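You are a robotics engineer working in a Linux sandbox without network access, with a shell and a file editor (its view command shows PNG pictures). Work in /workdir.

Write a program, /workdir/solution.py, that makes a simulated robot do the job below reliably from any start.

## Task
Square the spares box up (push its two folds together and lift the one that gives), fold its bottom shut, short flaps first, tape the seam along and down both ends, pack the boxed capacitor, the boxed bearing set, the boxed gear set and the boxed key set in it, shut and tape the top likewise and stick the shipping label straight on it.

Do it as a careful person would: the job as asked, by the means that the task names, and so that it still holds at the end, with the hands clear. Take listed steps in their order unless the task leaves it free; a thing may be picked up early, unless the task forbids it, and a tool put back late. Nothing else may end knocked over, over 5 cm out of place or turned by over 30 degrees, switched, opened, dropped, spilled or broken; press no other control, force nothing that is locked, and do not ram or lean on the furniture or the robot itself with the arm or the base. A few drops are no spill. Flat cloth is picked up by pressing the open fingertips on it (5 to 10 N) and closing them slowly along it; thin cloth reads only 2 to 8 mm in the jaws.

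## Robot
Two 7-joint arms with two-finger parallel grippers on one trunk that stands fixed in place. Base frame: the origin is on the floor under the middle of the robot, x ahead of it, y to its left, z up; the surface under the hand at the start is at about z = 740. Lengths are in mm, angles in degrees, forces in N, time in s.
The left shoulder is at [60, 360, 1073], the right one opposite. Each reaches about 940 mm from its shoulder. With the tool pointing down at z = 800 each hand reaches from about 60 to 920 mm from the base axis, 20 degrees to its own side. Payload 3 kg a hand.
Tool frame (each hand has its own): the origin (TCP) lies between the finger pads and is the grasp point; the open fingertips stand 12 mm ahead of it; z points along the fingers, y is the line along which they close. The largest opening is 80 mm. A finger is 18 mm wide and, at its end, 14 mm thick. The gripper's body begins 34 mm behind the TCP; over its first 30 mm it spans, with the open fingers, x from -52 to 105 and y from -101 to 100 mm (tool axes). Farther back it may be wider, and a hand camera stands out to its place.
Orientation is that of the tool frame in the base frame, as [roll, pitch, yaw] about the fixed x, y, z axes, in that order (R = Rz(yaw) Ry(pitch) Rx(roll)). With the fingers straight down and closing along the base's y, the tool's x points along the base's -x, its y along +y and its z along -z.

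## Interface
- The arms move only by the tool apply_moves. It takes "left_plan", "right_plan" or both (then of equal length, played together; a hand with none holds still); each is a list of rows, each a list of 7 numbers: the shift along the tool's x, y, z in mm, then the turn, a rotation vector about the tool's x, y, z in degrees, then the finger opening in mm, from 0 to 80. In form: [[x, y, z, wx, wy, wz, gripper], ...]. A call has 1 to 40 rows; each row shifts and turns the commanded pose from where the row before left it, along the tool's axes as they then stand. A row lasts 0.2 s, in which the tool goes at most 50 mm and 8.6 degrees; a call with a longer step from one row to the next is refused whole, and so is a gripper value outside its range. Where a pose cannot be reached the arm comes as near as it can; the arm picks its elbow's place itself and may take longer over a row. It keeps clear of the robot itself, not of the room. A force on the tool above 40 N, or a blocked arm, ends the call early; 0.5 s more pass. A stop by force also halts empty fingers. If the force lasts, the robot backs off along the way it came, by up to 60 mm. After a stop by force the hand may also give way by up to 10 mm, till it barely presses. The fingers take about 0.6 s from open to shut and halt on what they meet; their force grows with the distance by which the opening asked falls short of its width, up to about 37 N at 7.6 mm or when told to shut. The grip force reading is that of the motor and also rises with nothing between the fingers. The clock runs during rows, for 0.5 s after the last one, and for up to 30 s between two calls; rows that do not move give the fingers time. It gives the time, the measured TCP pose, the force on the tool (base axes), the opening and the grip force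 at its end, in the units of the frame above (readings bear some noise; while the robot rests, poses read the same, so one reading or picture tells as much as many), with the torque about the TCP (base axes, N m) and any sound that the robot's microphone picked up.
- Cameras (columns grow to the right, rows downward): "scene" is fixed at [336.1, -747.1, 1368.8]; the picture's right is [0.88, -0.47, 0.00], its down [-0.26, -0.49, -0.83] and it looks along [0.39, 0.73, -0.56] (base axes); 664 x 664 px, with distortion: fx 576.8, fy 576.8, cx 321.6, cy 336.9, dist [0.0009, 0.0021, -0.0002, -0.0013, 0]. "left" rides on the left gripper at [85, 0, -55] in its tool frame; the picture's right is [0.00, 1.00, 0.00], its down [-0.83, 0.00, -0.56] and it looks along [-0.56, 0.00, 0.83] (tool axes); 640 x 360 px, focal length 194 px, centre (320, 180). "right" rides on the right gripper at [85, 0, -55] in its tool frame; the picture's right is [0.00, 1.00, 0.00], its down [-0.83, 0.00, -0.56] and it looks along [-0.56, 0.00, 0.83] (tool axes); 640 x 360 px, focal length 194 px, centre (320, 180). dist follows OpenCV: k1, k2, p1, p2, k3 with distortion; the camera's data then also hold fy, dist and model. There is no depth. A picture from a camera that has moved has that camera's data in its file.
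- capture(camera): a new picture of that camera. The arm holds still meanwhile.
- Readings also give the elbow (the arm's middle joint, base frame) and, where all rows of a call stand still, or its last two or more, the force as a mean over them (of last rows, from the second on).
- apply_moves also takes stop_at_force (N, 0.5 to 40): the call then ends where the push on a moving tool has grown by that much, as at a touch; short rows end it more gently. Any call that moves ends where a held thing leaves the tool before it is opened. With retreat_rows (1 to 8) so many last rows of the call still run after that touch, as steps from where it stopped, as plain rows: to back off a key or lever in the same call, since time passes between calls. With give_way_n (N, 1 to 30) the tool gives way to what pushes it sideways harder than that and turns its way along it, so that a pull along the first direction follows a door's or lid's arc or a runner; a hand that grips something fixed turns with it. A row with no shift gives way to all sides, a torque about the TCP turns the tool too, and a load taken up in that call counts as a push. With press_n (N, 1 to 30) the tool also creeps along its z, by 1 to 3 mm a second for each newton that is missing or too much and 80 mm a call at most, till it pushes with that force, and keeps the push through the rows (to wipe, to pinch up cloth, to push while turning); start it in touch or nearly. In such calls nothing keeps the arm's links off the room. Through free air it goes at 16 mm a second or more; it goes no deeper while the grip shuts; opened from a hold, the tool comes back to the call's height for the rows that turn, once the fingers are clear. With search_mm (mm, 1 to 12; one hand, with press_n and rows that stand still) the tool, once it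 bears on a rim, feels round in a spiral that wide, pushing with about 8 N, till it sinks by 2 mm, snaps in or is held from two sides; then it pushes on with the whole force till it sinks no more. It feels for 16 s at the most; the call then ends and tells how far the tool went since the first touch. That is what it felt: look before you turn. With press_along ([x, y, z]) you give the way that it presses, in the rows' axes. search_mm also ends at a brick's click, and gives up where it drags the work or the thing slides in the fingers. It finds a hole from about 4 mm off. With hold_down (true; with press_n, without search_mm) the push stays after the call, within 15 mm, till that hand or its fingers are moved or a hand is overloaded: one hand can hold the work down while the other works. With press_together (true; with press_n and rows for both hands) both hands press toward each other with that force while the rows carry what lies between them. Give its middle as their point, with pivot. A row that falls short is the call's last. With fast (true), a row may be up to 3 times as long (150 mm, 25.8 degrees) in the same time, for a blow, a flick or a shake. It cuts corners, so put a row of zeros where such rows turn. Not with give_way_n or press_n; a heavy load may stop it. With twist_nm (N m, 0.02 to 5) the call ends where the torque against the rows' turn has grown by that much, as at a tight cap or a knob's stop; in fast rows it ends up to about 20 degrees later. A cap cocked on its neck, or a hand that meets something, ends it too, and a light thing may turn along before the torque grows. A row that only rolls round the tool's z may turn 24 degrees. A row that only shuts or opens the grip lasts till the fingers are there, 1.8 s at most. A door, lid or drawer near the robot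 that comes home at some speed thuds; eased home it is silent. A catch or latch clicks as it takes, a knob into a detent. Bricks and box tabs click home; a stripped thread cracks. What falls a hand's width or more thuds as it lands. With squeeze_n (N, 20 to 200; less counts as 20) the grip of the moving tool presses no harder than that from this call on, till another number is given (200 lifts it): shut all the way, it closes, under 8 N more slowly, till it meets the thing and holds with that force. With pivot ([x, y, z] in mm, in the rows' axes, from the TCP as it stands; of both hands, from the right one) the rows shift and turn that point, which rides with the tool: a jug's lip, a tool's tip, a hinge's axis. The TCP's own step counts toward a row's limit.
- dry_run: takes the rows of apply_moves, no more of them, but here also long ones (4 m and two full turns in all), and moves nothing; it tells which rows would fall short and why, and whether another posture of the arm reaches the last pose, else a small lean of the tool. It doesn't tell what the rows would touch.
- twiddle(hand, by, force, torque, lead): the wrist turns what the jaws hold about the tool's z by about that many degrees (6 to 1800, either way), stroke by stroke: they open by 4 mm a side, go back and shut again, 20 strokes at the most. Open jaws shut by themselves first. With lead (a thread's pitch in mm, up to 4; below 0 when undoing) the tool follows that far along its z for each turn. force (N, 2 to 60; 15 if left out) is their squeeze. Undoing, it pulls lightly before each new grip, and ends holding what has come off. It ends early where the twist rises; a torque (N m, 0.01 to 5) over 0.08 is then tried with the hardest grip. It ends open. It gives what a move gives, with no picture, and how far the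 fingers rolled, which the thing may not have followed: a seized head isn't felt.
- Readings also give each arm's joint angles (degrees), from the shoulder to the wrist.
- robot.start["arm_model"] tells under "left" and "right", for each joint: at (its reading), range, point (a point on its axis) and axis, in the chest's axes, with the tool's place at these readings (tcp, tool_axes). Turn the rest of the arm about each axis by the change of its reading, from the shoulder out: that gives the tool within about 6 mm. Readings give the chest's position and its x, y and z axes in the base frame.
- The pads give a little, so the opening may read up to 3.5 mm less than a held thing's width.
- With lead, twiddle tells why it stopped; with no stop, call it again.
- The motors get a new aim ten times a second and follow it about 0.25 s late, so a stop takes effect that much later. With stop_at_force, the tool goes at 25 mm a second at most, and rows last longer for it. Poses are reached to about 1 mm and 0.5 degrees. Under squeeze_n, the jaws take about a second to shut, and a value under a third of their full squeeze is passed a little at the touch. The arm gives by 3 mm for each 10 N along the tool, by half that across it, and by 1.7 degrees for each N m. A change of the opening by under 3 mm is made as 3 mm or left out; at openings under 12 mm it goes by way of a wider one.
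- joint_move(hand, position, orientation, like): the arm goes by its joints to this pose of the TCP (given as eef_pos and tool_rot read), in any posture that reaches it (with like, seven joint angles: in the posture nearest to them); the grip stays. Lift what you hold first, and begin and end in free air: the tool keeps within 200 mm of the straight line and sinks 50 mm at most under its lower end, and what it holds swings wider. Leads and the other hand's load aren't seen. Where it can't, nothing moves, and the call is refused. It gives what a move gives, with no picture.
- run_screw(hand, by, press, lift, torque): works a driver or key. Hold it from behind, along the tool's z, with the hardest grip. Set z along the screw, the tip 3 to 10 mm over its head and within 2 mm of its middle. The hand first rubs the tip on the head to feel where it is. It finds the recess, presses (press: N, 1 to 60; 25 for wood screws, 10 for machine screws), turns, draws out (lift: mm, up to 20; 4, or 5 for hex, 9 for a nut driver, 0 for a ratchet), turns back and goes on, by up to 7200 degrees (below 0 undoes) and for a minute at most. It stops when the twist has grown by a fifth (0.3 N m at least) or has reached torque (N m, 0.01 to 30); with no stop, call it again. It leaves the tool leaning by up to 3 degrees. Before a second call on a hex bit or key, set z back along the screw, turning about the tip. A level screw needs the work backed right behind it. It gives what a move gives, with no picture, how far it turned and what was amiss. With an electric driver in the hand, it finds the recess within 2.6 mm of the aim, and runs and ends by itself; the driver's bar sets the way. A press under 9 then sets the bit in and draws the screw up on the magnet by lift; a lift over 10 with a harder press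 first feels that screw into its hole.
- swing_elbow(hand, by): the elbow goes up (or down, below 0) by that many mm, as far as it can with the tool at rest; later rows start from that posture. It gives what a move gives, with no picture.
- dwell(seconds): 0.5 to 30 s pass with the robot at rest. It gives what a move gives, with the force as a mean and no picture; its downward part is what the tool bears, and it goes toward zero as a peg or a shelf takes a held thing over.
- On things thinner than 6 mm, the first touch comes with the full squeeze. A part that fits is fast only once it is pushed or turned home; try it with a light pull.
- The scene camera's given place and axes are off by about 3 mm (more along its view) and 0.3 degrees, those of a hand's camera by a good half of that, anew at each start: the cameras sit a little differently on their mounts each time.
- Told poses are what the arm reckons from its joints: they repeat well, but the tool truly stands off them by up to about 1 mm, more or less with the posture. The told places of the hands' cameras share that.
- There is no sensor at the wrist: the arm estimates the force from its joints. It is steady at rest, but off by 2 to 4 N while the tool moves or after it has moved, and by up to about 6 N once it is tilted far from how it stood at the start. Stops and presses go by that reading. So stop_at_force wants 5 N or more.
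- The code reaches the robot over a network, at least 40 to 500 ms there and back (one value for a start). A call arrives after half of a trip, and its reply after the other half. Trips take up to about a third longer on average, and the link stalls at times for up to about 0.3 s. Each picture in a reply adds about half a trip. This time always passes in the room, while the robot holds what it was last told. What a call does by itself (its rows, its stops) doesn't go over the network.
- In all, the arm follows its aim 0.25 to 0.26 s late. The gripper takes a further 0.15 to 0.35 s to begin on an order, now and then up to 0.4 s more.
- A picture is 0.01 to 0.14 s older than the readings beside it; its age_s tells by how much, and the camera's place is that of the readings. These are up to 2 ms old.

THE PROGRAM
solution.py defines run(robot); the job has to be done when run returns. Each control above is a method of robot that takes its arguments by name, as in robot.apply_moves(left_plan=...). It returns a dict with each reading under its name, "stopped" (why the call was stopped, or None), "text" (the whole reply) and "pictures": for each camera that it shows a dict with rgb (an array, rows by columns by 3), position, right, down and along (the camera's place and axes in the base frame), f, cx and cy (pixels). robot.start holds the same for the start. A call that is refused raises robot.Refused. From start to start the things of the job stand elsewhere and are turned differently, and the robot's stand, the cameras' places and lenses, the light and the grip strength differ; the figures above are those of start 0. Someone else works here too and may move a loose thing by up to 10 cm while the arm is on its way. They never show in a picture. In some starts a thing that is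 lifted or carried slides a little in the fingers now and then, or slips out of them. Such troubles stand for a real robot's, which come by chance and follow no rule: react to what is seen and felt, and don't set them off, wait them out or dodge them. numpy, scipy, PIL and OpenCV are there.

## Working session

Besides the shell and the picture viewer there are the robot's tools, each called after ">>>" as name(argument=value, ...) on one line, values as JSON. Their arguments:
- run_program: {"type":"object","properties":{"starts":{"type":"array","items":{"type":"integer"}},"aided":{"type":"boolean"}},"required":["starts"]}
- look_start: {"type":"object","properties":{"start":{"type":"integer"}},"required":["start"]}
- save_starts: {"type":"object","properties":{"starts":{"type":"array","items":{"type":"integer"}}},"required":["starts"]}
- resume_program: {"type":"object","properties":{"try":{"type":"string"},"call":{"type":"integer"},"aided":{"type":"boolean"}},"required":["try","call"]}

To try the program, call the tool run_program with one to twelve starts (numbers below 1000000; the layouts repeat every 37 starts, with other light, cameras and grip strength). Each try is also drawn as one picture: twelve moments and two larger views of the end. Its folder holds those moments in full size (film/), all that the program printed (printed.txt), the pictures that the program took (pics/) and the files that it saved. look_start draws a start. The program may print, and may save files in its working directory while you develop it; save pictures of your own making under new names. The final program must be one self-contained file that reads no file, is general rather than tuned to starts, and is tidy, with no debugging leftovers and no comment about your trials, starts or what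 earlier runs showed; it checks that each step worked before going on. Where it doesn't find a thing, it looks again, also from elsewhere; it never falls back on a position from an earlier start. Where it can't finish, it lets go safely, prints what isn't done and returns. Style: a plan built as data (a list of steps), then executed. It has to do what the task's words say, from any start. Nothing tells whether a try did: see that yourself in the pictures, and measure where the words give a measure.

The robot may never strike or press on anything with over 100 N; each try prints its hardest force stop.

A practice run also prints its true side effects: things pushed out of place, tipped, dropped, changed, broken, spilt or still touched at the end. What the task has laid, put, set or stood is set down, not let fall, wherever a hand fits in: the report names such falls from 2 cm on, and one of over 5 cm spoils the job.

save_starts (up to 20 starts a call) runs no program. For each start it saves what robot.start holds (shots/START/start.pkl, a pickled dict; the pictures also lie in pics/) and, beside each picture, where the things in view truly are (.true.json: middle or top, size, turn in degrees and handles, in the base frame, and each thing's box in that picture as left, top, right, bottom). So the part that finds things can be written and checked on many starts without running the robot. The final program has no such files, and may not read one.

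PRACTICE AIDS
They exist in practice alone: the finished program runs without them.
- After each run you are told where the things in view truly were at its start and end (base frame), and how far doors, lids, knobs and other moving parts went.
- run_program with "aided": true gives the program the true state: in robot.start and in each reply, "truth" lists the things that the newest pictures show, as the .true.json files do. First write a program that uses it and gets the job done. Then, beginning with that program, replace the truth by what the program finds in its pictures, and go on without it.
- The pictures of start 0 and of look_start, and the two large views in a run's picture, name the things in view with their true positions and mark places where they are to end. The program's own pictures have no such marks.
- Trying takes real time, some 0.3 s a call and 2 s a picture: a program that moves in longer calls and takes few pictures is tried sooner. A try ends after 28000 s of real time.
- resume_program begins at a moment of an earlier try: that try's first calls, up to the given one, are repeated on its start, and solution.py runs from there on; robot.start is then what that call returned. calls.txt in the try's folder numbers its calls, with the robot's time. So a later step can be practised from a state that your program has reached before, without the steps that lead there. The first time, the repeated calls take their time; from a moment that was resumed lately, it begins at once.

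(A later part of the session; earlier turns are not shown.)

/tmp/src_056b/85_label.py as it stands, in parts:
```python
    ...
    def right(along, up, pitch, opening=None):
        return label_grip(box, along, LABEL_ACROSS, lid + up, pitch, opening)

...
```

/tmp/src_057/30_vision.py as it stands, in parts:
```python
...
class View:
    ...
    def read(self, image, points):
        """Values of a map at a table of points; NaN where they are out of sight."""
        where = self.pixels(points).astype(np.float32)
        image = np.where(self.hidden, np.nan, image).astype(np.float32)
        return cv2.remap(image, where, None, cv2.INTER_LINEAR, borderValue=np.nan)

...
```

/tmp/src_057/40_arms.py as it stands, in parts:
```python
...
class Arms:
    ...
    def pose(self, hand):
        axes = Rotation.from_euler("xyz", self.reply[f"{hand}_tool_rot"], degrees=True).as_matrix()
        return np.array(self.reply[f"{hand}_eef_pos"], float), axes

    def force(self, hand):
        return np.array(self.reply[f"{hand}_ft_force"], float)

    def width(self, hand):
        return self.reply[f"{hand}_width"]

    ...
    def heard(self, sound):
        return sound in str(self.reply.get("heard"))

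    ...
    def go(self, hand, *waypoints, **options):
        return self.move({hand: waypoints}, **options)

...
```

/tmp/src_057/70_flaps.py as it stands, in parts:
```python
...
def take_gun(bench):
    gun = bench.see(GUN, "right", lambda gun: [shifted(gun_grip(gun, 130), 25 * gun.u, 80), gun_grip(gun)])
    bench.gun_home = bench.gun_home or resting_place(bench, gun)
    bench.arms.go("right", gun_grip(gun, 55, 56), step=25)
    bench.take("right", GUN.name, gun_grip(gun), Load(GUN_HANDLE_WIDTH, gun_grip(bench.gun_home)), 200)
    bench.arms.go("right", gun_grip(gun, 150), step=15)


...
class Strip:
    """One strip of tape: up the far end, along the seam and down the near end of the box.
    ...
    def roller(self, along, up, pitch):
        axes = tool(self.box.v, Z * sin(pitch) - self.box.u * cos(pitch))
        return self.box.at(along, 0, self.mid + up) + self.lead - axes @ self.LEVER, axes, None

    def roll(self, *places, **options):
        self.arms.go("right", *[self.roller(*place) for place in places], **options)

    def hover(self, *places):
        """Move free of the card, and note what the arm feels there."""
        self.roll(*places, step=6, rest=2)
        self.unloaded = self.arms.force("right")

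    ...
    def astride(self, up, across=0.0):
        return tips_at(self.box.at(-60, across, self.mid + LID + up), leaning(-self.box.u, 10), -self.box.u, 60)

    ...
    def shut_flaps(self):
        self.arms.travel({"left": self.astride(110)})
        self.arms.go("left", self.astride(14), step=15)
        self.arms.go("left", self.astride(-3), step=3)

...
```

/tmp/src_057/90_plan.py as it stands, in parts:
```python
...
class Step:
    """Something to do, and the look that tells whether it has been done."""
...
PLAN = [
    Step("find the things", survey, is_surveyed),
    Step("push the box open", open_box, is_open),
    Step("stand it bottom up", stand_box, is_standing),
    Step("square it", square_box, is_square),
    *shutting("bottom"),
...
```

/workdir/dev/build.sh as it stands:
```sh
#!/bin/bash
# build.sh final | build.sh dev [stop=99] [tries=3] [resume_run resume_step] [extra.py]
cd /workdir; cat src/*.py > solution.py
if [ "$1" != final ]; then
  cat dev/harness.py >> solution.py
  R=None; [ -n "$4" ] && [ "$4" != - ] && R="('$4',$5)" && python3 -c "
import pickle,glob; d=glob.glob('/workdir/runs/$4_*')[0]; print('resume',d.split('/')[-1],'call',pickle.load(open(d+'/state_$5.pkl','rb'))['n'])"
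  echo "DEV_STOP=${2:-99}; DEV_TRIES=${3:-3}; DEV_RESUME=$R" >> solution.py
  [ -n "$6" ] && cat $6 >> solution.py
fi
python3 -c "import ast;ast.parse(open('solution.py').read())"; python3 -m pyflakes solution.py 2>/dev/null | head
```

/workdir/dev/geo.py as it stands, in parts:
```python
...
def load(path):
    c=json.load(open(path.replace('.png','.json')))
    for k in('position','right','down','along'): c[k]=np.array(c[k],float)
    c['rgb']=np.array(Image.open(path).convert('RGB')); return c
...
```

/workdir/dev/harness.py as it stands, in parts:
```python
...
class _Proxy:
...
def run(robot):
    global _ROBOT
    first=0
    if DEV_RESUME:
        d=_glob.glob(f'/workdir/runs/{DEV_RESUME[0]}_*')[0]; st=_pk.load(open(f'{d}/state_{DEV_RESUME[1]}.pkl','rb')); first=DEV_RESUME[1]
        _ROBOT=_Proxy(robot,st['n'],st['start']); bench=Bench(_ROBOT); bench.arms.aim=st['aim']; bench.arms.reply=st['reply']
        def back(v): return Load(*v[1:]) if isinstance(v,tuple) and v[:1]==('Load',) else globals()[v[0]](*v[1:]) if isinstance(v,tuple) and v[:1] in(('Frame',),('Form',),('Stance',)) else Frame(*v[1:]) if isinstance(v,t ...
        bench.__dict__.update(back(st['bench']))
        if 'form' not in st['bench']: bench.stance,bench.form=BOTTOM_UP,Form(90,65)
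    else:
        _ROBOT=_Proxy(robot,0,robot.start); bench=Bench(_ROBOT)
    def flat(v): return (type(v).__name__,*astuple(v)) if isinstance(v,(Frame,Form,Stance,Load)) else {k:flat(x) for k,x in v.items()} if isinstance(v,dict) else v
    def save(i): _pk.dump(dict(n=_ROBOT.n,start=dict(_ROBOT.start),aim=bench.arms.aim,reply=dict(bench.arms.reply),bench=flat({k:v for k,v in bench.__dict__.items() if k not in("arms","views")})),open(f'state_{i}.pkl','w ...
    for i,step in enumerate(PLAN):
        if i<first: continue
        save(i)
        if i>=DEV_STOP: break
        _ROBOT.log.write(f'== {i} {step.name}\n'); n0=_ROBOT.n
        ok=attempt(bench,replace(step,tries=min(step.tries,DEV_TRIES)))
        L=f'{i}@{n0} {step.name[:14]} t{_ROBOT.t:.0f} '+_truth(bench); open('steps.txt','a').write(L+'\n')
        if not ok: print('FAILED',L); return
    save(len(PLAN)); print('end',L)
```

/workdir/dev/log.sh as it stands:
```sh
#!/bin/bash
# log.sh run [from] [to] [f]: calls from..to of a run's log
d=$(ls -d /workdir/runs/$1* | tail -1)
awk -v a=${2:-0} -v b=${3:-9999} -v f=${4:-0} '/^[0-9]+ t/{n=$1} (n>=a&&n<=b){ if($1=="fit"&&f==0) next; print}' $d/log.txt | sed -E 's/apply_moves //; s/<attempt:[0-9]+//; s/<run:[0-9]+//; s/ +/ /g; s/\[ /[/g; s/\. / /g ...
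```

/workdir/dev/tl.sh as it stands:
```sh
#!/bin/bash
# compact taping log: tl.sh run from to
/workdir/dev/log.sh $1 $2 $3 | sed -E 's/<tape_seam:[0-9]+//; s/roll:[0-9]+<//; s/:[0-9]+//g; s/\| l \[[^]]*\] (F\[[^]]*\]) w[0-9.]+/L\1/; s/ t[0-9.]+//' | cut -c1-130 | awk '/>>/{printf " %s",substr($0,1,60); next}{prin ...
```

```bash
cd /workdir && dev/tl.sh 057_start18 95 135 | cut -c1-110; grep -c rip runs/057_start*/log.txt
```

```text
95 capture look<peer<views_of left
96 capture look<peer<views_of right
== 8 tape the bottom
97 cross<travel<peer LF[-0.3 -0.6 0.5] | r [557.5 -521.4 898.3] F[-0.5 -2 1.4] w79.9
98 capture look<peer<see right
99 take_gun<outcome LF[-0.2 -0.2 1.2] | r [531.6 -514.3 822.5] F[0.2 -1.4 0.6] w55.8
100 take<take_gun LF[0.1 -0.1 1.4] | r [531.5 -514.4 768 ] F[-0.2 -2.1 0.2] w55.8
101 grip<take<take_gun LF[0.1 -0.1 1.4] | r [531.2 -514.4 768 ] F[0.2 -2.1 0.1] w22.1
102 take_gun<outcome LF[0 0.6 1.8] | r [531.5 -514.3 918.2] F[-0.2 -1.5 -5.6] w22.1
103 cross<travel<shut_flaps LF[-0.2 0.5 1.3] | r [531.2 -514.5 917.5] F[-1 -2.3 -5.8] w22.1
104 shut_flaps<outcome LF[-1.4 0.7 8.4] | r [531.1 -514.2 917.6] F[-0.9 -2.3 -5.9] w22.1
105 shut_flaps<outcome LF[-0.7 -0.3 12.1] | r [531.1 -514.2 917.7] F[-0.9 -2.2 -5.7] w22.1
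106 far_end<outcome LF[-1.3 0.1 10.9] | r [798.6 -228.5 1060.9] F[0.3 -0.8 -6.9] w22.1
107 hover<far_end LF[-1.3 0.4 10.8] | r [791.9 -228.2 1044.6] F[1.1 -0.9 -6.1] w22.1
108 lay<far_end LF[-1.2 0.2 10.8] | r [781.8 -228.2 1044.5] F[0.4 -0.2 -6.3] w22.1
109 lay<far_end LF[-1.1 0.4 10.9] | r [778.5 -228.8 1044.8] F[3.2 0.1 -6 ] w22.1
110 lay<far_end LF[-1.4 0.4 11 ] | r [775.7 -228.9 1044.4] F[5.2 -1.2 -7.2] w22.1  >> heard: rip
111 lay<far_end LF[-1.4 0.4 10.9] | r [774.3 -228.7 1044.8] F[6.3 -2 -6.9] w22.1
112 lay<far_end LF[-1.4 0.5 11 ] | r [774.4 -228.5 1056.3] F[4.1 -1.1 -7.1] w22.1  >> heard: rip
113 lay<far_end LF[-1.5 0.5 11.1] | r [772.4 -228.6 1056.9] F[5.4 -1.1 -6.3] w22.4
114 lay<far_end LF[-1.5 0.5 11.1] | r [771.1 -229.3 1068.8] F[3.5 0.1 -8.8] w22.4
115 lay<far_end LF[-1.4 0.6 11.1] | r [768.9 -228.8 1069.5] F[4.8 -0.6 -7.2] w22.4
116 lay<far_end LF[-1.9 0.8 11.2] | r [766.6 -228.6 1080.7] F[4.8 -0.7 -7.5] w22.8  >> heard: rip
117 lay<far_end LF[-1.6 0.5 11.1] | r [765.1 -228.7 1081 ] F[5.4 -0.4 -7.1] w22.8
118 hover<far_end LF[-1.3 0.4 10.9] | r [749.6 -228.1 1108.6] F[0.6 -0.4 -5.8] w22.1  >> heard: rip
119 lay<seam LF[-1.1 0.2 10.7] | r [749.9 -228 1102.6] F[1.2 -0.8 -2.1] w22.1
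120 lay<seam LF[-0.6 -0.8 10.2] | r [750.2 -228 1101.7] F[0.7 -0.7 1.3] w22.1
121 lay<seam LF[-0.6 -0.4 10.3] | r [727.2 -228.7 1101.8] F[2.1 1.2 1 ] w22.1  >> heard: rip
122 lay<seam LF[-0.7 -0.3 10.3] | r [702.3 -227.6 1101.4] F[2.7 -0.7 3.6] w22.1  >> heard: rip
123 seam<outcome LF[2.2 2 0.8] | r [702.2 -227.6 1101.2] F[-0.1 0.9 2.8] w22.1
124 seam<outcome LF[-1 2 16.5] | r [702 -228 1101.2] F[0.6 0.1 2 ] w22.1
125 lay<seam LF[-0.5 1.2 16.5] | r [682 -227.9 1107.3] F[0.7 -0.4 1.9] w22.1
126 lay<seam LF[-0.4 0.9 16.4] | r [639.6 -227.2 1112.6] F[1.9 -0.7 1.8] w22.1  >> heard: rip
127 lay<seam LF[-0.5 0.8 16.4] | r [595.5 -227.6 1113.5] F[1.9 0.9 0.8] w22.1  >> heard: rip
128 lay<seam LF[-0.5 0.7 16.5] | r [552.4 -227.5 1111.1] F[1.9 0.1 0.8] w22.1  >> heard: rip
129 lay<seam LF[-0.4 0.6 16.4] | r [509.2 -227.2 1105.3] F[1.8 2.3 0.9] w22.1  >> heard: rip
130 lay<seam LF[-0.2 0.4 16.4] | r [467.2 -226.9 1096.4] F[-0.5 -1 -1.4] w21.8  >> heard: rip
131 lay<seam LF[-0.1 0.3 16.4] | r [466.7 -226.8 1096.1] F[-1.2 -1.4 1.3] w21.8
132 lay<seam LF[0.2 0.1 16.2] | r [426.4 -226.5 1083.5] F[1 0.8 0.3] w21.8  >> heard: rip
133 lay<seam LF[-0.3 0.6 16.5] | r [387.9 -226.8 1068.7] F[2.5 0.5 -0.1] w21.8  >> heard: rip
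134 lay<seam LF[-0.1 0.6 16.4] | r [361.2 -227 1061.4] F[0.6 0.2 0.8] w21.8  >> heard: rip
135 near_end LF[0.2 0.6 16 ] | r [329.5 -226.8 1068.5] F[0.5 -0.1 -5.7] w22.1
runs/057_start13/log.txt:12
runs/057_start14/log.txt:65
runs/057_start15/log.txt:61
runs/057_start18/log.txt:60
runs/057_start21/log.txt:14
runs/057_start31/log.txt:58
runs/057_start4/log.txt:35
runs/057_start5/log.txt:8
```

```bash
cd /workdir && cat > dev/tr.py <<'E'
import sys,glob,pickle,re
d=sorted(glob.glob('/workdir/runs/'+sys.argv[1]))[-1]; a,b=int(sys.argv[2]),int(sys.argv[3]); names=sys.argv[4:]
fs=sorted((int(re.findall(r'truth_(\d+)',f)[0]),f) for f in glob.glob(d+'/truth_*.pkl'))
for n,f in fs:
    if a<=n<=b:
        T=pickle.load(open(f,'rb'))
        print(n,' | '.join(f"{k[:14]} {[round(x,1) for x in t['centre']]} {t.get('yaw',t.get('now'))}"+(f" now{t['now']}" if 'now' in t else '') for k,t in T.items() if any(k==x or (x.endswith('*') and x[:-1] in k) for x in names)))
E
python3 dev/tr.py 057_start13 85 300 "spares box" "red tape gun" "front bottom flap" "back bottom flap" | cut -c1-220; python3 -c "
import pickle; T=pickle.load(open('/workdir/runs/057_start13/truth_87.pkl','rb')); print(list(T)); print(T.get('red tape gun')); print(T['spares box'])"
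python3 - <<'E'
from PIL import Image
ims=[Image.open(f'/workdir/runs/057_start13/film/{n}.png') for n in('07_274s','09_433s','10_534s')]
W=sum(i.width for i in ims); s=Image.new('RGB',(W,ims[0].height)); x=0
for i in ims: s.paste(i,(x,0)); x+=i.width
s.save('/workdir/v/a.png'); print(s.size)
E
```

```text
86 spares box [616.0, -226.0, 866.0] -16.0 | front bottom f [624.0, -197.0, 940.0] 52.5 now52.5 | back bottom fl [649.0, -105.0, 944.0] 46.1 now46.1
87 spares box [616.0, -226.0, 866.0] -16.0 | front bottom f [624.0, -197.0, 940.0] 52.5 now52.5 | back bottom fl [649.0, -105.0, 944.0] 46.1 now46.1
89 spares box [616.0, -226.0, 866.0] -16.0 | red tape gun [536.0, -489.0, 769.0] 0.0 | back bottom fl [649.0, -105.0, 944.0] 46.1 now46.1 | front bottom f [624.0, -197.0, 940.0] 52.5 now52.5
150 spares box [605.0, -209.0, 866.0] -23.0 | front bottom f [615.0, -185.0, 945.0] 43.7 now43.7 | back bottom fl [648.0, -94.0, 940.0] 53.0 now53.0
151 spares box [605.0, -209.0, 866.0] -23.0 | front bottom f [615.0, -185.0, 945.0] 43.7 now43.7 | back bottom fl [648.0, -94.0, 940.0] 53.0 now53.0
154 spares box [605.0, -209.0, 866.0] -23.0 | back bottom fl [648.0, -94.0, 940.0] 53.0 now53.0 | front bottom f [615.0, -185.0, 945.0] 43.7 now43.7
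156 spares box [605.0, -209.0, 866.0] -23.0 | red tape gun [536.0, -491.0, 769.0] 0.0 | back bottom fl [648.0, -94.0, 940.0] 53.0 now53.0 | front bottom f [615.0, -185.0, 945.0] 43.7 now43.7
218 spares box [602.0, -231.0, 866.0] -17.0 | front bottom f [611.0, -202.0, 940.0] 52.3 now52.3 | back bottom fl [637.0, -113.0, 940.0] 52.7 now52.7
219 spares box [602.0, -231.0, 866.0] -17.0 | front bottom f [611.0, -202.0, 940.0] 52.3 now52.3 | back bottom fl [637.0, -113.0, 940.0] 52.7 now52.7
222 spares box [602.0, -231.0, 866.0] -17.0 | back bottom fl [637.0, -113.0, 940.0] 52.7 now52.7 | front bottom f [611.0, -202.0, 940.0] 52.3 now52.3
224 spares box [602.0, -231.0, 866.0] -17.0 | red tape gun [537.0, -492.0, 769.0] 0.0 | back bottom fl [637.0, -113.0, 940.0] 52.7 now52.7 | front bottom f [611.0, -202.0, 940.0] 52.3 now52.3
289 spares box [595.0, -221.0, 866.0] -21.0 | front bottom f [605.0, -196.0, 945.0] 43.7 now43.7 | back bottom fl [638.0, -105.0, 940.0] 52.7 now52.7
290 spares box [595.0, -221.0, 866.0] -21.0 | front bottom f [605.0, -196.0, 945.0] 43.7 now43.7 | back bottom fl [638.0, -105.0, 940.0] 52.7 now52.7
293 spares box [595.0, -221.0, 866.0] -21.0 | back bottom fl [638.0, -105.0, 940.0] 52.7 now52.7 | front bottom f [605.0, -196.0, 945.0] 43.7 now43.7
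['spares box', 'boxed bearing set', 'boxed gear set', 'boxed key set', 'shipping label', 'front bottom flap', 'back bottom flap', 'left bottom flap', 'right bottom flap', 'back wall', 'left wall', 'right wall', 'front top flap', 'back top flap', 'left top flap', 'right top flap', 'boxed capacitor']
None
{'name': 'spares box', 'centre': [616.0, -226.0, 866.0], 'size': [220.0, 101.0, 4.0], 'yaw': -16.0, 'tilt': 90, 'foot_top_z': [816.0, 917.0]}
(1920, 400)
```

View /workdir/v/a.png

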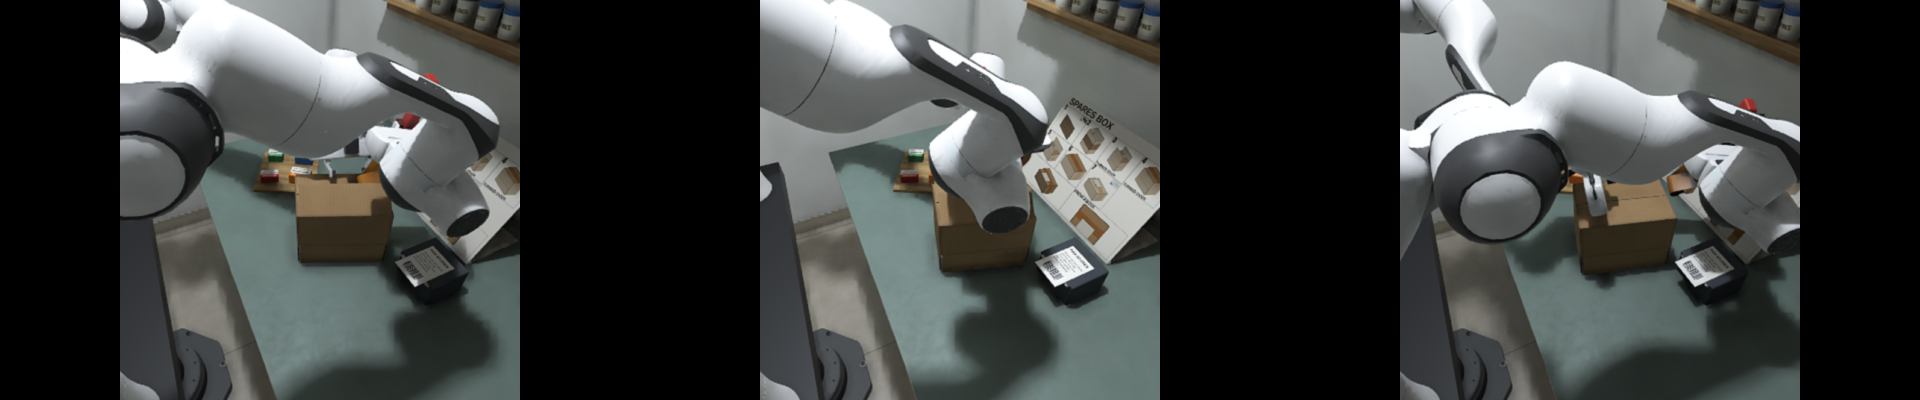

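```bash
cd /workdir && sed -i "s#glob.glob('/workdir/runs/\$4_\*')\[0\]#(glob.glob('/workdir/runs/\$4')+glob.glob('/workdir/runs/\$4_*'))[0]#" dev/build.sh && sed -i "s#_glob.glob(f'/workdir/runs/{DEV_RESUME\[0\]}_\*')\[0\]#(_glob.glob(f'/workdir/runs/{DEV_RESUME[0]}')+_glob.glob(f'/workdir/runs/{DEV_RESUME[0]}_*'))[0]#" dev/harness.py && cat > /tmp/x1.py <<'E'
def _tr(bench,tag):
    r=bench.arms.robot.capture(camera='scene'); T={t['name'].replace('spares box ',''):t for t in r['truth']}
    r=bench.arms.robot.capture(camera='right'); T.update({t['name'].replace('spares box ',''):t for t in r['truth']})
    print(tag,[(k,t['centre'],t.get('yaw'),t.get('tilt'),t.get('now')) for k,t in T.items() if k in('red tape gun','spares box','front bottom flap','back bottom flap','left bottom flap','right bottom flap')], bench.arms.pose('right')[0])
def _exp(bench):
    s=Strip(bench); a=bench.arms; take_gun(bench); s.shut_flaps()
    a.go("right", s.aside, s.roller(150, 105, s.STEEP - 8), s.roller(143, 25, s.STEEP), spin=6, step=30)
    s.hover((s.END + 10, 9, s.STEEP))
    def probe(tag,up,pitch,push,side=0):
        s.lead=side*s.box.v; s.hover((s.END+8,up,pitch)); out=[]
        for _ in range(9):
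            s.roll((s.END,up,pitch),step=6,rest=3); f=(a.force('right')-s.unloaded)@s.box.u; out.append(f"{f:.1f}{'R' if a.heard('rip') else ''}")
            if a.heard('rip') or f>push: break
            s.lead-=s.box.u*np.clip(push+1-f,1,3)
        print(tag,up,pitch,side,out,'lead',s.lead@s.box.u,'w',a.width('right'))
        return a.heard('rip')
    if not probe('a',9,100,5):
        _tr(bench,'pressed')
        a.go('left',s.astride(-8),step=3,rest=2); print('LF',a.force('left'))
        for args in [(9,100,5),(9,100,8),(20,100,6),(9,90,6),(9,100,6,5),(9,100,6,-5),(30,100,6)]:
            if probe('b',*args): break
    _tr(bench,'end')
PLAN[8]=Step('exp',_exp,lambda b:True)
E
dev/build.sh dev 9 1 057_start13 8 /tmp/x1.py
```

```text
resume 057_start13 call 87
```

>>> resume_program(try="057_start13", call=87, aided=true)

```text
start 13: the program ran to its end; ended at 348 s after 79 calls; force stops 0; side effects: order box back bottom is still touched; order box front bottom is still touched; order gun is still touched; picture: runs/058_start13/film.png
truly, at the start (base frame, mm): spares box middle [525.0, -120.0, 742.0], turned -90.0 degrees; boxed capacitor middle [696.0, 230.0, 767.0], turned 147.0 degrees; spares box inside top [480.0, -120.0, 818.0], turned -90.0 degrees; boxed bearing set middle [610.0, 286.0, 766.0], turned 152.0 degrees; boxed gear set middle [641.0, 141.0, 769.0], turned 142.0 degrees; boxed key set middle [551.0, 188.0, 765.0], turned 159.0 degrees; shipping label middle [749.0, -345.0, 815.0], turned -90.0 degrees; spares box back wall middle [525.0, -270.0, 751.0], turned to 178.0 degrees (shut 90.0, open 0.0); spares box right wall middle [525.0, -305.0, 744.0], turned to 2.0 degrees (shut 90.0, open 0.0); spares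 box back top flap middle [614.0, -270.0, 751.0], turned to 0.0 degrees (shut 90.0, open 0.0); spares box right top flap middle [610.0, -305.0, 744.0], turned to -0.0 degrees (shut 90.0, open 0.0); spares box back bottom flap middle [436.0, -270.0, 751.0], turned to 0.0 degrees (shut 90.0, open 0.0); spares box right bottom flap middle [440.0, -305.0, 744.0], turned to -0.0 degrees (shut 90.0, open 0.0); red tape gun middle [536.0, -489.0, 769.0], turned 0.0 degrees; label feeder middle [775.0, -345.0, 777.0], turned -90.0 degrees; spares box front top flap middle [614.0, -120.0, 742.0], turned to 0.0 degrees (shut 90.0, open 0.0)
truly, at the end (base frame, mm): spares box middle [616.0, -226.0, 866.0], turned -16.0 degrees; boxed capacitor middle [696.0, 230.0, 767.0], turned 147.0 degrees; spares box inside top [636.0, -153.0, 911.0], turned -16.0 degrees; boxed bearing set middle [610.0, 286.0, 766.0], turned 152.0 degrees; boxed gear set middle [641.0, 141.0, 769.0], turned 142.0 degrees; boxed key set middle [551.0, 188.0, 765.0], turned 159.0 degrees; shipping label middle [749.0, -345.0, 815.0], turned -90.0 degrees; spares box left bottom flap middle [565.0, -132.0, 913.0], turned to 90.0 degrees (shut 90.0, open 0.0); red tape gun middle [815.0, -195.0, 1022.0], turned 86.0 degrees; spares box back bottom flap middle [646.0, -115.0, 917.0], turned to 90.3 degrees (shut 90.0, open 0.0); spares box front bottom flap middle [626.0, -190.0, 917.0], turned to 90.3 degrees (shut 90.0, open 0.0); spares box left wall middle [529.0, -122.0, 866.0], turned to 90.1 degrees (shut 90.0, open 0.0); spares box back wall middle [657.0, -78.0, 866.0], turned to 89.9 degrees (shut 90.0, open 0.0); spares box right bottom flap middle [707.0, -173.0, 913.0], turned to 90.0 degrees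 (shut 90.0, open 0.0); spares box left top flap middle [529.0, -122.0, 782.0], turned to -0.0 degrees (shut 90.0, open 0.0); spares box back top flap middle [657.0, -79.0, 778.0], turned to 0.9 degrees (shut 90.0, open 0.0)
truly, parts that move: spares box back wall turns from 90 (shut) to 0 (open) degrees: 178 at the start, 45.9 to 178 on the way, 89.9 at the end; spares box right wall turns from 90 (shut) to 0 (open) degrees: 2 at the start, 2 to 134.1 on the way, 90.1 at the end; spares box back top flap turns from 90 (shut) to 0 (open) degrees: 0 at the start, 0 to 5.3 on the way, 0.9 at the end; spares box right top flap turns from 90 (shut) to 0 (open) degrees: -0 at the start, -0 to -0 on the way, 0 at the end; spares box back bottom flap turns from 90 (shut) to 0 (open) degrees: 0 at the start, -7.7 to 90.3 on the way, 90.3 at the end; spares box right bottom flap turns from 90 (shut) to 0 (open) degrees: -0 at the start, -0.3 to 114.6 on the way, 90 at the end; spares box front top flap turns from 90 (shut) to 0 (open) degrees: 0 at the start, -0.7 to 6.7 on the way, 1.2 at the end; spares box front bottom flap turns from 90 (shut) to 0 (open) degrees: 0 at the start, -0.6 to 90.3 on the way, 90.3 at the end
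a 9 100 0 ['0.7', '1.2', '3.6', '5.2'] lead -8.44103858441379 w 22.0
pressed [('spares box', [616.0, -226.0, 866.0], -16.0, 90, None), ('left bottom flap', [566.0, -131.0, 913.0], None, None, 89.7), ('red tape gun', [827.0, -198.0, 1007.0], 99.0, 107, None), ('back bottom flap', [647.0, -114.0, 917.0], None, None, 90.0), ('front bottom flap', [626.0, -189.0, 917.0], None, None, 90.0), ('right bottom flap', [707.0, -172.0, 913.0], None, None, 89.7)] [ 813.1 -203.9 1044.2]
LF [-1.9  0.7 17. ]
b 9 100 0 ['-0.4', '1.4', '3.0', '4.5', '5.6'] lead -10.470223335495113 w 22.2
b 9 100 0 ['2.3', '2.7', '5.3', '6.7', '6.8', '7.7', '7.7', '7.8', '7.9'] lead -18.441543557629306 w 22.8
b 20 100 0 ['2.1', '3.1', '5.9', '6.1'] lead -7.11111842923501 w 22.0
b 9 90 0 ['-1.5', '-0.0', '2.1', '3.5', '4.4', '4.8', '4.0', '3.9', '3.8'] lead -25.889488495197718 w 23.4
b 9 100 5 ['3.1', '3.5', '5.4', '5.3', '4.9', '6.1'] lead -11.321630608607757 w 22.3
b 9 100 -5 ['1.6', '1.3', '3.9', '4.8', '4.0', '4.2', '4.4', '3.4', '4.6'] lead -24.838086920445022 w 23.5
b 30 100 0 ['0.3', '0.6', '2.2', '1.7', '1.7', '3.0', '2.9', '4.5', '3.9'] lead -26.514966878343888 w 23.6
end [('spares box', [616.0, -226.0, 866.0], -16.0, 90, None), ('left bottom flap', [565.0, -132.0, 913.0], None, None, 90.0), ('red tape gun', [815.0, -195.0, 1022.0], 86.0, 105, None), ('back bottom flap', [646.0, -115.0, 917.0], None, None, 90.3), ('front bottom flap', [626.0, -190.0, 917.0], None, None, 90.3), ('right bottom flap', [707.0, -173.0, 913.0], None, None, 90.0)] [ 798.7 -199.  1065.6]
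end 8@87 exp t347 e[ 0.2 2. -1.1] [92 85 48 50]/90.1 [90 90 90 90]
```

```bash
cd /workdir && ls runs/058_start13/pics | tail -12; python3 - <<'E'
from PIL import Image
import glob,re
def gunpic(run):
    L=open(f'/workdir/runs/{run}/log.txt').read().split('\n')
    ns=[int(l.split()[0]) for l in L if 'capture' in l and 'see:' in l]
    fs=sorted(glob.glob(f'/workdir/runs/{run}/pics/*right.png'),key=lambda p:int(p.split('/')[-1].split('_')[0]))
    caps=[int(l.split()[0]) for l in L if 'capture' in l and l.endswith('right')]
    print(run,ns,len(fs),len(caps)); return fs[caps.index(ns[0])+len(fs)-len(caps)]
fs=[gunpic(r) for r in('057_start13','057_start21','057_start18','057_start14')]
s=Image.new('RGB',(1280,720))
for i,f in enumerate(fs): s.paste(Image.open(f),(i%2*640,i//2*360))
s.save('/workdir/v/a.png')
E
```

```text
112_right.json
112_right.png
114_right.json
114_right.png
132_scene.json
132_scene.png
133_right.json
133_right.png
199_scene.json
199_scene.png
200_right.json
200_right.png
057_start13 [89, 156, 224] 17 16
057_start21 [108, 174, 202] 20 19
057_start18 [98, 343, 415, 425] 38 37
057_start14 [105, 367, 435] 41 40
```

View /workdir/v/a.png

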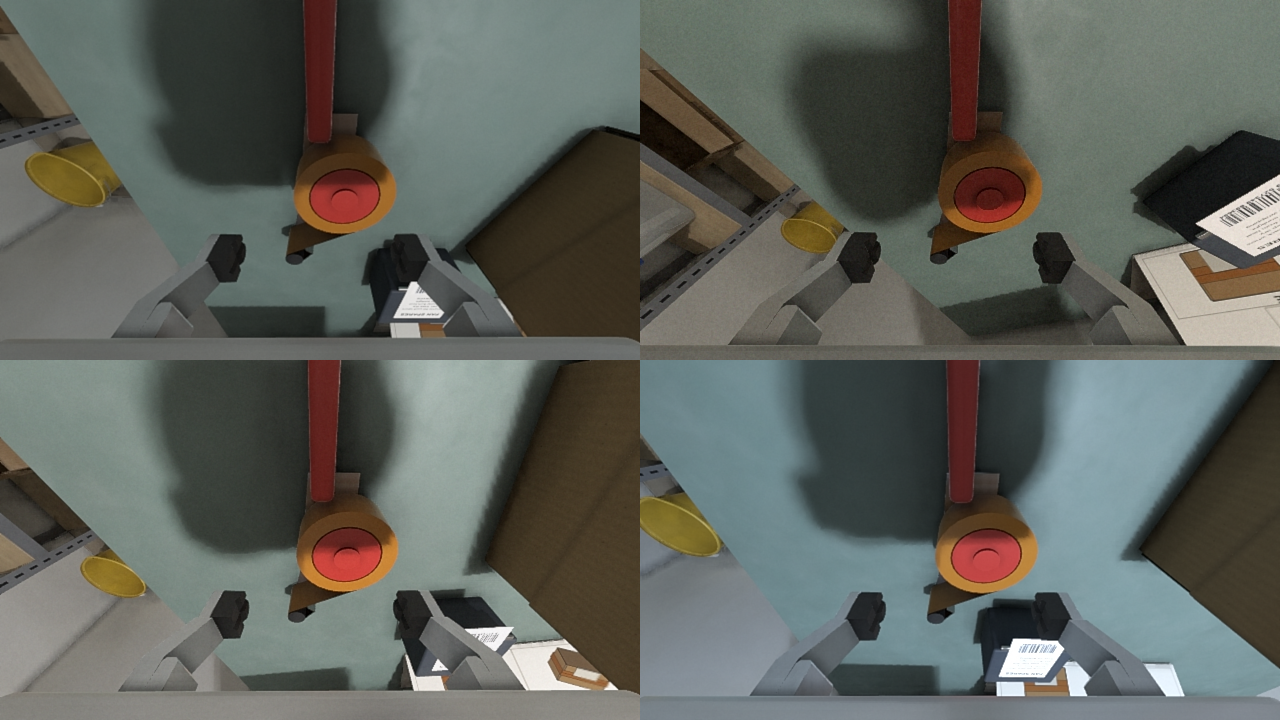

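```bash
cd /workdir && python3 - <<'E'
from PIL import Image
d='/workdir/runs/058_start13/pics/'
s=Image.new('RGB',(1280,1000))
s.paste(Image.open(d+'133_right.png').resize((1280,720),Image.LANCZOS),(0,0))
i=Image.open(d+'132_scene.png'); print(i.size); s.paste(i.resize((int(i.width*280/i.height),280)),(0,720))
s.save('/workdir/v/a.png')
E
for r in 049 050 053 054 055 031; do ls runs/${r}_*/pics | wc -l; done; grep -n "rip$\|heard" runs/054_start8/log.txt | head; dev/tl.sh 054 0 999 | grep -n "far_end" | head -20 | cut -c1-120
```

```text
(664, 664)
10
12
66
26
20
36
115:      >> heard: rip
119:      >> heard: rip
124:      >> heard: rip
126:      >> heard: snap, rip
132:      >> heard: snap
54:345 far_end LF[-3.9 -1.1 9.8] | r [763.6 72.9 982.6] F[4.1 -4.3 -6.9] w21.8
55:346 hover<far_end LF[-4 -1 10.] | r [751 72.3 962.7] F[3.8 -3.9 -6.5] w21.8
56:347 lay<far_end LF[-4 -0.9 10 ] | r [741 72.3 962.3] F[3.5 -3.1 -7.2] w21.8
57:348 lay<far_end LF[-4 -1.3 10 ] | r [737.6 71.3 962.8] F[6 -3.5 -6.1] w21.8
58:349 lay<far_end LF[-4.1 -1 10.2] | r [735.7 71.4 962.9] F[7.9 -3.6 -5.5] w21.8
59:350 lay<far_end LF[-4.2 -1.1 10.1] | r [734.8 71.2 962.6] F[8.1 -3.8 -5 ] w22.2
60:351 lay<far_end LF[-4.3 -1.1 10.2] | r [733.7 71.1 973.5] F[7.2 -4.3 -7.3] w22.2
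61:352 lay<far_end LF[-4.3 -1 10.1] | r [731.3 71.4 974.7] F[8.2 -4.7 -6.8] w22.2
62:353 lay<far_end LF[-4.3 -1 10.1] | r [730.6 71.2 986 ] F[7.5 -3.9 -6.5] w22.6
63:354 lay<far_end LF[-4.4 -0.9 10.1] | r [728.9 71 985.9] F[8.2 -4.4 -6.6] w22.6
64:355 lay<far_end LF[-4.4 -1 10 ] | r [727.7 70.9 997.7] F[7.8 -2.7 -8.2] w22.6
65:356 lay<far_end LF[-4.2 -0.9 10.2] | r [726.7 70.6 997.4] F[8.7 -3.1 -6.3] w22.9
66:357 lay<far_end LF[-4.4 -1 10.2] | r [726.2 71 1009.1] F[7.3 -3.4 -7.7] w22.9
67:358 lay<far_end LF[-4.4 -0.9 10.2] | r [725 70.8 1009.2] F[8.3 -3.3 -6.7] w22.9
68:359 hover<far_end LF[-4.1 -0.9 9.9] | r [709.1 69.9 1036.2] F[4.5 -2.5 -6.4] w21.8
```

View /workdir/v/a.png

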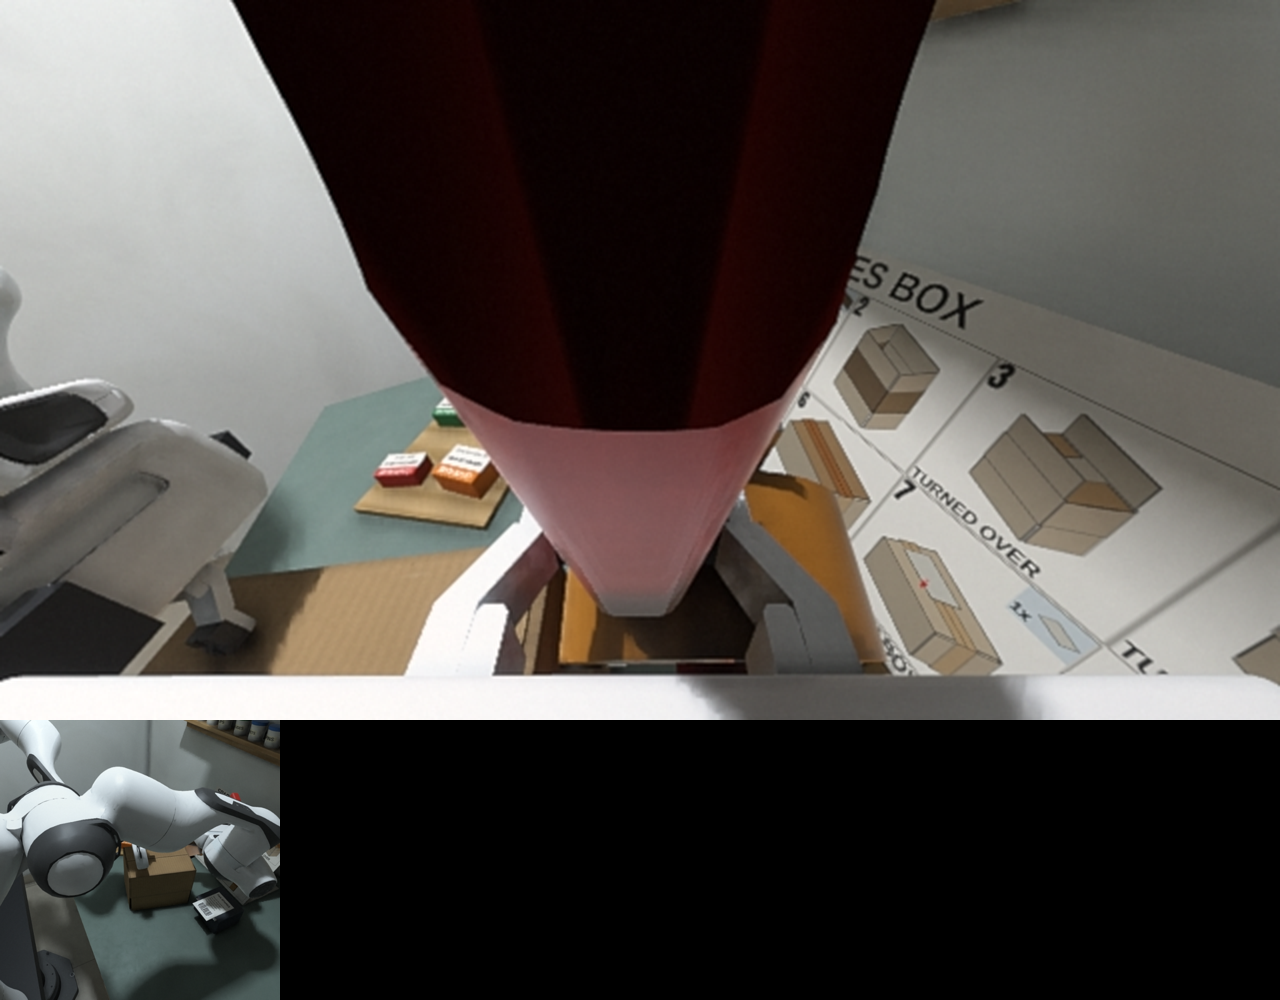

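```bash
cd /workdir && dev/tl.sh 054 359 400 | cut -c1-120; for r in 055_start8 057_start4 057_start31 057_start15 057_start18 057_start14 051_start*; do for d in runs/$r; do echo $d; dev/tl.sh $(basename $d) 0 999 | grep "far_end" | awk '/^[0-9]+ far_end/{c=0;p=1} p{print; if(/rip/||++c>5)p=0}' | cut -c1-110 | grep -v "^[0-9]* far_end"; done; done 2>/dev/null | head -90
```

```text
359 hover<far_end LF[-4.1 -0.9 9.9] | r [709.1 69.9 1036.2] F[4.5 -2.5 -6.4] w21.8
360 lay<seam LF[-4.2 -0.9 9.9] | r [708.8 70.1 1029.5] F[3.1 -3.4 -6.1] w21.8
361 lay<seam LF[-4.1 -0.8 10 ] | r [708.8 70.2 1026.7] F[3.2 -3.7 -5.9] w21.8
362 lay<seam LF[-4.1 -0.9 10 ] | r [708.9 69.9 1023.9] F[2.6 -2.8 -6 ] w21.8
363 lay<seam LF[-3.9 -0.9 9.8] | r [709.2 70.9 1022.6] F[3.2 -2.7 -1.5] w21.8
364 lay<seam LF[-3.8 -1 9.5] | r [709.4 70.3 1022.1] F[3.1 -3 0.8] w21.8
365 lay<seam LF[-3.6 -1 9.4] | r [686.3 69.2 1021.7] F[4.4 -4.5 0.9] w21.8
366 lay<seam LF[-3.7 -1 9.4] | r [661.4 67.5 1021.4] F[4.4 -4.8 2 ] w21.8
367 seam LF[-2.4 4.3 -2.2] | r [661.2 66.5 1019.8] F[3.5 -6.2 0.7] w23.3
368 seam LF[-5.6 1.8 19.5] | r [660.9 67.4 1019.8] F[3.3 -5.3 -2.1] w23.3
369 lay<seam LF[-5.5 1.8 19.3] | r [641.1 66.2 1027.2] F[5 -4.6 0.3] w23.3
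370 lay<seam LF[-8.1 2.3 20.4] | r [601.9 62.7 1036.1] F[13.4 -2.1 5.3] w22.6
371 lay<seam LF[-4.2 -0.2 18.3] | r [555.5 61.3 1035.9] F[5.4 -3.2 1.7] w23.7
372 lay<seam LF[-4.4 -0.3 18.2] | r [511.6 59 1033.1] F[4.5 -4.2 1 ] w22.9
373 lay<seam LF[-4.2 -0.4 18.2] | r [468.6 56.6 1027.4] F[3.7 -4.1 -2.4] w22.6
374 lay<seam LF[-4.1 -0.4 18.2] | r [468.1 56.6 1027.2] F[3.7 -3.9 -0.4] w22.6
375 lay<seam LF[-4.2 -0.3 18.4] | r [426.5 54 1017.1] F[5.5 -4.9 -2.4] w22.6
376 lay<seam LF[-3.7 -0.3 18.2] | r [426 54.4 1016.7] F[3.9 -4.8 2.4] w22.6
377 lay<seam LF[-4.1 -0.3 18.3] | r [386.3 51.5 1005.5] F[3.4 -4.4 -2.7] w22.2
378 lay<seam LF[-3.8 -0.4 18.2] | r [386.1 51.6 1004.4] F[3.4 -4.9 1.2] w22.2
379 lay<seam LF[-3.8 -0.5 18.3] | r [347.3 49.6 989.8] F[4.3 -4.3 -0.1] w22.2
380 lay<seam LF[-3.8 -0.6 18.1] | r [320 48.5 982.8] F[3.1 -3.4 -0.6] w22.2
381 near_end LF[-3.9 -0.2 18.3] | r [288.6 46.5 989.9] F[3.7 -4.1 -7.5] w21.8
382 hover<near_end LF[-4 -0.4 18.4] | r [289.3 46.2 964.1] F[2.7 -3.1 -5.4] w21.8
383 lay<near_end LF[-3.8 -0.5 18.2] | r [300.3 47.5 964.1] F[1.9 -3.5 -6.6] w21.8
384 lay<near_end LF[-3.6 -0.5 18.1] | r [304.2 47.9 963.8] F[-1 -3 -5.7] w22.2  >> heard: rip
385 lay<near_end LF[-3.5 -0.5 18.2] | r [305.4 48.2 963.6] F[-1.3 -3.9 -5.8] w22.6
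386 lay<near_end LF[-3.4 -0.5 18 ] | r [306.8 47.9 964.3] F[-0.1 -4.4 -6 ] w22.6
387 lay<near_end LF[-3.5 -0.5 18 ] | r [308.7 48.7 963.6] F[-1.3 -3.9 -6.3] w22.9  >> heard: rip
388 lay<near_end LF[-3.4 -0.5 18 ] | r [310.2 48.3 963.9] F[-1.7 -4.1 -6.2] w22.9
389 lay<near_end LF[-3.3 -0.6 18.1] | r [310.5 48.1 951.1] F[-0.6 -4.3 -4.4] w22.9
390 lay<near_end LF[-3.1 -0.7 17.9] | r [312.6 48.7 950.9] F[-1.1 -4 -6 ] w23.3
391 lay<near_end LF[-3.2 -0.7 18 ] | r [314.3 48.4 938 ] F[-0.2 -3.6 -6.5] w23.7  >> heard: rip
392 lay<near_end LF[-3.1 -0.6 18 ] | r [316.2 48.6 938 ] F[-2.1 -3.4 -5.4] w24.1  >> heard: snap, rip
393 lay<near_end LF[-2.6 -0.8 17.9] | r [316.7 48.4 925.8] F[-1.6 -4.1 -5.2] w24.1
394 lay<near_end LF[-1.5 -2.3 17.7] | r [316.8 48.7 912.8] F[-3.2 -4 -4.4] w24.1
395 cut LF[-1.9 -2.3 17.9] | r [298.9 47.1 912.9] F[4.3 -3.6 -6.3] w24.1
396 cut LF[-1.3 -2.3 17.1] | r [301.8 47.1 1018.5] F[3.1 -2.6 -6.2] w24.1
397 withdraw LF[-2 -1.9 18.3] | r [302.6 46.9 1088.4] F[3.9 -3.9 -7.3] w24.1  >> heard: snap
398 withdraw LF[-1.8 -2.6 -0.1] | r [303.3 46.8 1088.2] F[3.3 -4.3 -6.4] w24.1
399 withdraw LF[-3 -0.3 -2.3] | r [627.9 -235.7 1059.4] F[3.2 -3.6 -6.4] w24.1
400 put_gun_back LF[-2.6 0.7 -1.2] | r [578.2 -475.1 917.4] F[0.5 0 -7 ] w21.8
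runs/055_start8
346 hover<far_end LF[-1.5 -1.8 8.8] | r [750.9 70.7 974 ] F[4.5 -4 -5.9] w21.8
347 lay<far_end LF[-1.5 -1.7 8.9] | r [741.2 70.6 974 ] F[3.6 -3.2 -6.6] w21.8
348 lay<far_end LF[-1.8 -1.7 8.9] | r [737.8 69.3 974.6] F[7.2 -3 -6.6] w21.8
349 lay<far_end LF[-1.7 -1.6 9 ] | r [736 69.5 975 ] F[7.9 -4.1 -6.1] w22.2  >> heard: rip
runs/057_start4
109 hover<far_end LF[0.1 -1.1 10.4] | r [821.6 -42.4 1043.9] F[-2.7 1.3 -6 ] w22.0
110 lay<far_end LF[0 -0.7 10.4] | r [811.7 -42.7 1043 ] F[-2.6 1.4 -6.3] w22.0
111 lay<far_end LF[-0.2 -0.8 10.5] | r [808.2 -42.5 1043.3] F[1.2 3.3 -6.6] w22.0  >> heard: rip
runs/057_start31
97 hover<far_end LF[-0.3 -1.6 9.5] | r [829.2 -185.9 1043.5] F[2.2 2.4 -0.9] w22.0
98 lay<far_end LF[-0.4 -1.5 9.7] | r [819.3 -185.7 1043.2] F[3.4 0.4 -0.6] w22.0
99 lay<far_end LF[-0.9 -1.4 9.7] | r [815.9 -185.6 1044.2] F[7.4 2.9 -1.8] w22.1  >> heard: rip
342 hover<far_end LF[-1.9 -2 10.5] | r [867.9 -128.6 971.3] F[2.9 2 -3.3] w22.0
343 lay<far_end LF[-1.9 -2 10.4] | r [858 -125.8 970.7] F[3 2.5 -1.5] w22.0
344 lay<far_end LF[-2.1 -2 10.5] | r [854.8 -125.9 971.4] F[6.1 1.7 -3.1] w22.0  >> heard: rip
runs/057_start15
106 hover<far_end LF[-1 0.6 14.5] | r [745.7 44.6 1044 ] F[0.7 2.4 -3.6] w22.1
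107 lay<far_end LF[-1.3 0.7 14.4] | r [736.1 44.6 1044.2] F[0.5 2.6 -4.7] w22.1
108 lay<far_end LF[-1.3 0.6 14.5] | r [732.8 44.4 1044 ] F[3.5 1.6 -4.6] w22.1
109 lay<far_end LF[-1.5 0.6 14.6] | r [731.1 43.8 1044.5] F[5.6 2.8 -4.7] w22.1  >> heard: rip
367 hover<far_end LF[-2.7 -1.5 13.9] | r [758.6 146 969 ] F[0 2.4 -3.4] w22.1
368 lay<far_end LF[-2.5 -1.7 13.7] | r [748.5 146.8 969.6] F[-0.1 2.5 -3.8] w22.1
369 lay<far_end LF[-2.7 -1.6 13.9] | r [745.1 146.7 969.8] F[2.4 2.7 -3.7] w22.1  >> heard: rip
runs/057_start18
107 hover<far_end LF[-1.3 0.4 10.8] | r [791.9 -228.2 1044.6] F[1.1 -0.9 -6.1] w22.1
108 lay<far_end LF[-1.2 0.2 10.8] | r [781.8 -228.2 1044.5] F[0.4 -0.2 -6.3] w22.1
109 lay<far_end LF[-1.1 0.4 10.9] | r [778.5 -228.8 1044.8] F[3.2 0.1 -6 ] w22.1
110 lay<far_end LF[-1.4 0.4 11 ] | r [775.7 -228.9 1044.4] F[5.2 -1.2 -7.2] w22.1  >> heard: rip
352 hover<far_end LF[-0.1 0.2 11.4] | r [819.5 -111.4 971.2] F[2 -1.6 -4.7] w22.1
353 lay<far_end LF[0 0.2 11.4] | r [809.9 -111.2 971 ] F[1.4 -1.4 -7.5] w22.1
354 lay<far_end LF[-0.2 0.3 11.5] | r [806.4 -111.3 970.7] F[4.7 -0.1 -8.2] w22.1  >> heard: rip
runs/057_start14
114 hover<far_end LF[-0.1 0.3 12.4] | r [822.7 -182.7 1044.7] F[1.5 3.3 -1.6] w22.0
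115 lay<far_end LF[-0.1 0.4 12.3] | r [813.1 -183.3 1044.7] F[1.8 3.4 -3.5] w22.0
116 lay<far_end LF[-0.4 0.2 12.3] | r [809.5 -183.1 1044.6] F[3.6 3.1 -2.3] w22.0  >> heard: rip
376 hover<far_end LF[-1.9 2.1 10.7] | r [812.5 -74.8 971.7] F[0.2 2.4 -1.6] w22.0
377 lay<far_end LF[-1.8 2 10.7] | r [802.4 -75.1 970.8] F[2.2 2.9 -2.1] w22.0
378 lay<far_end LF[-1.8 2.3 10.8] | r [799.3 -75.1 971.3] F[1.7 4.1 -1.4] w22.0
379 lay<far_end LF[-2.3 2.4 11.1] | r [796.4 -75.4 971.7] F[6.2 4 -2.7] w22.0  >> heard: rip
runs/051_start10
runs/051_start16
runs/051_start17
runs/051_start28
runs/051_start35
runs/051_start5
```

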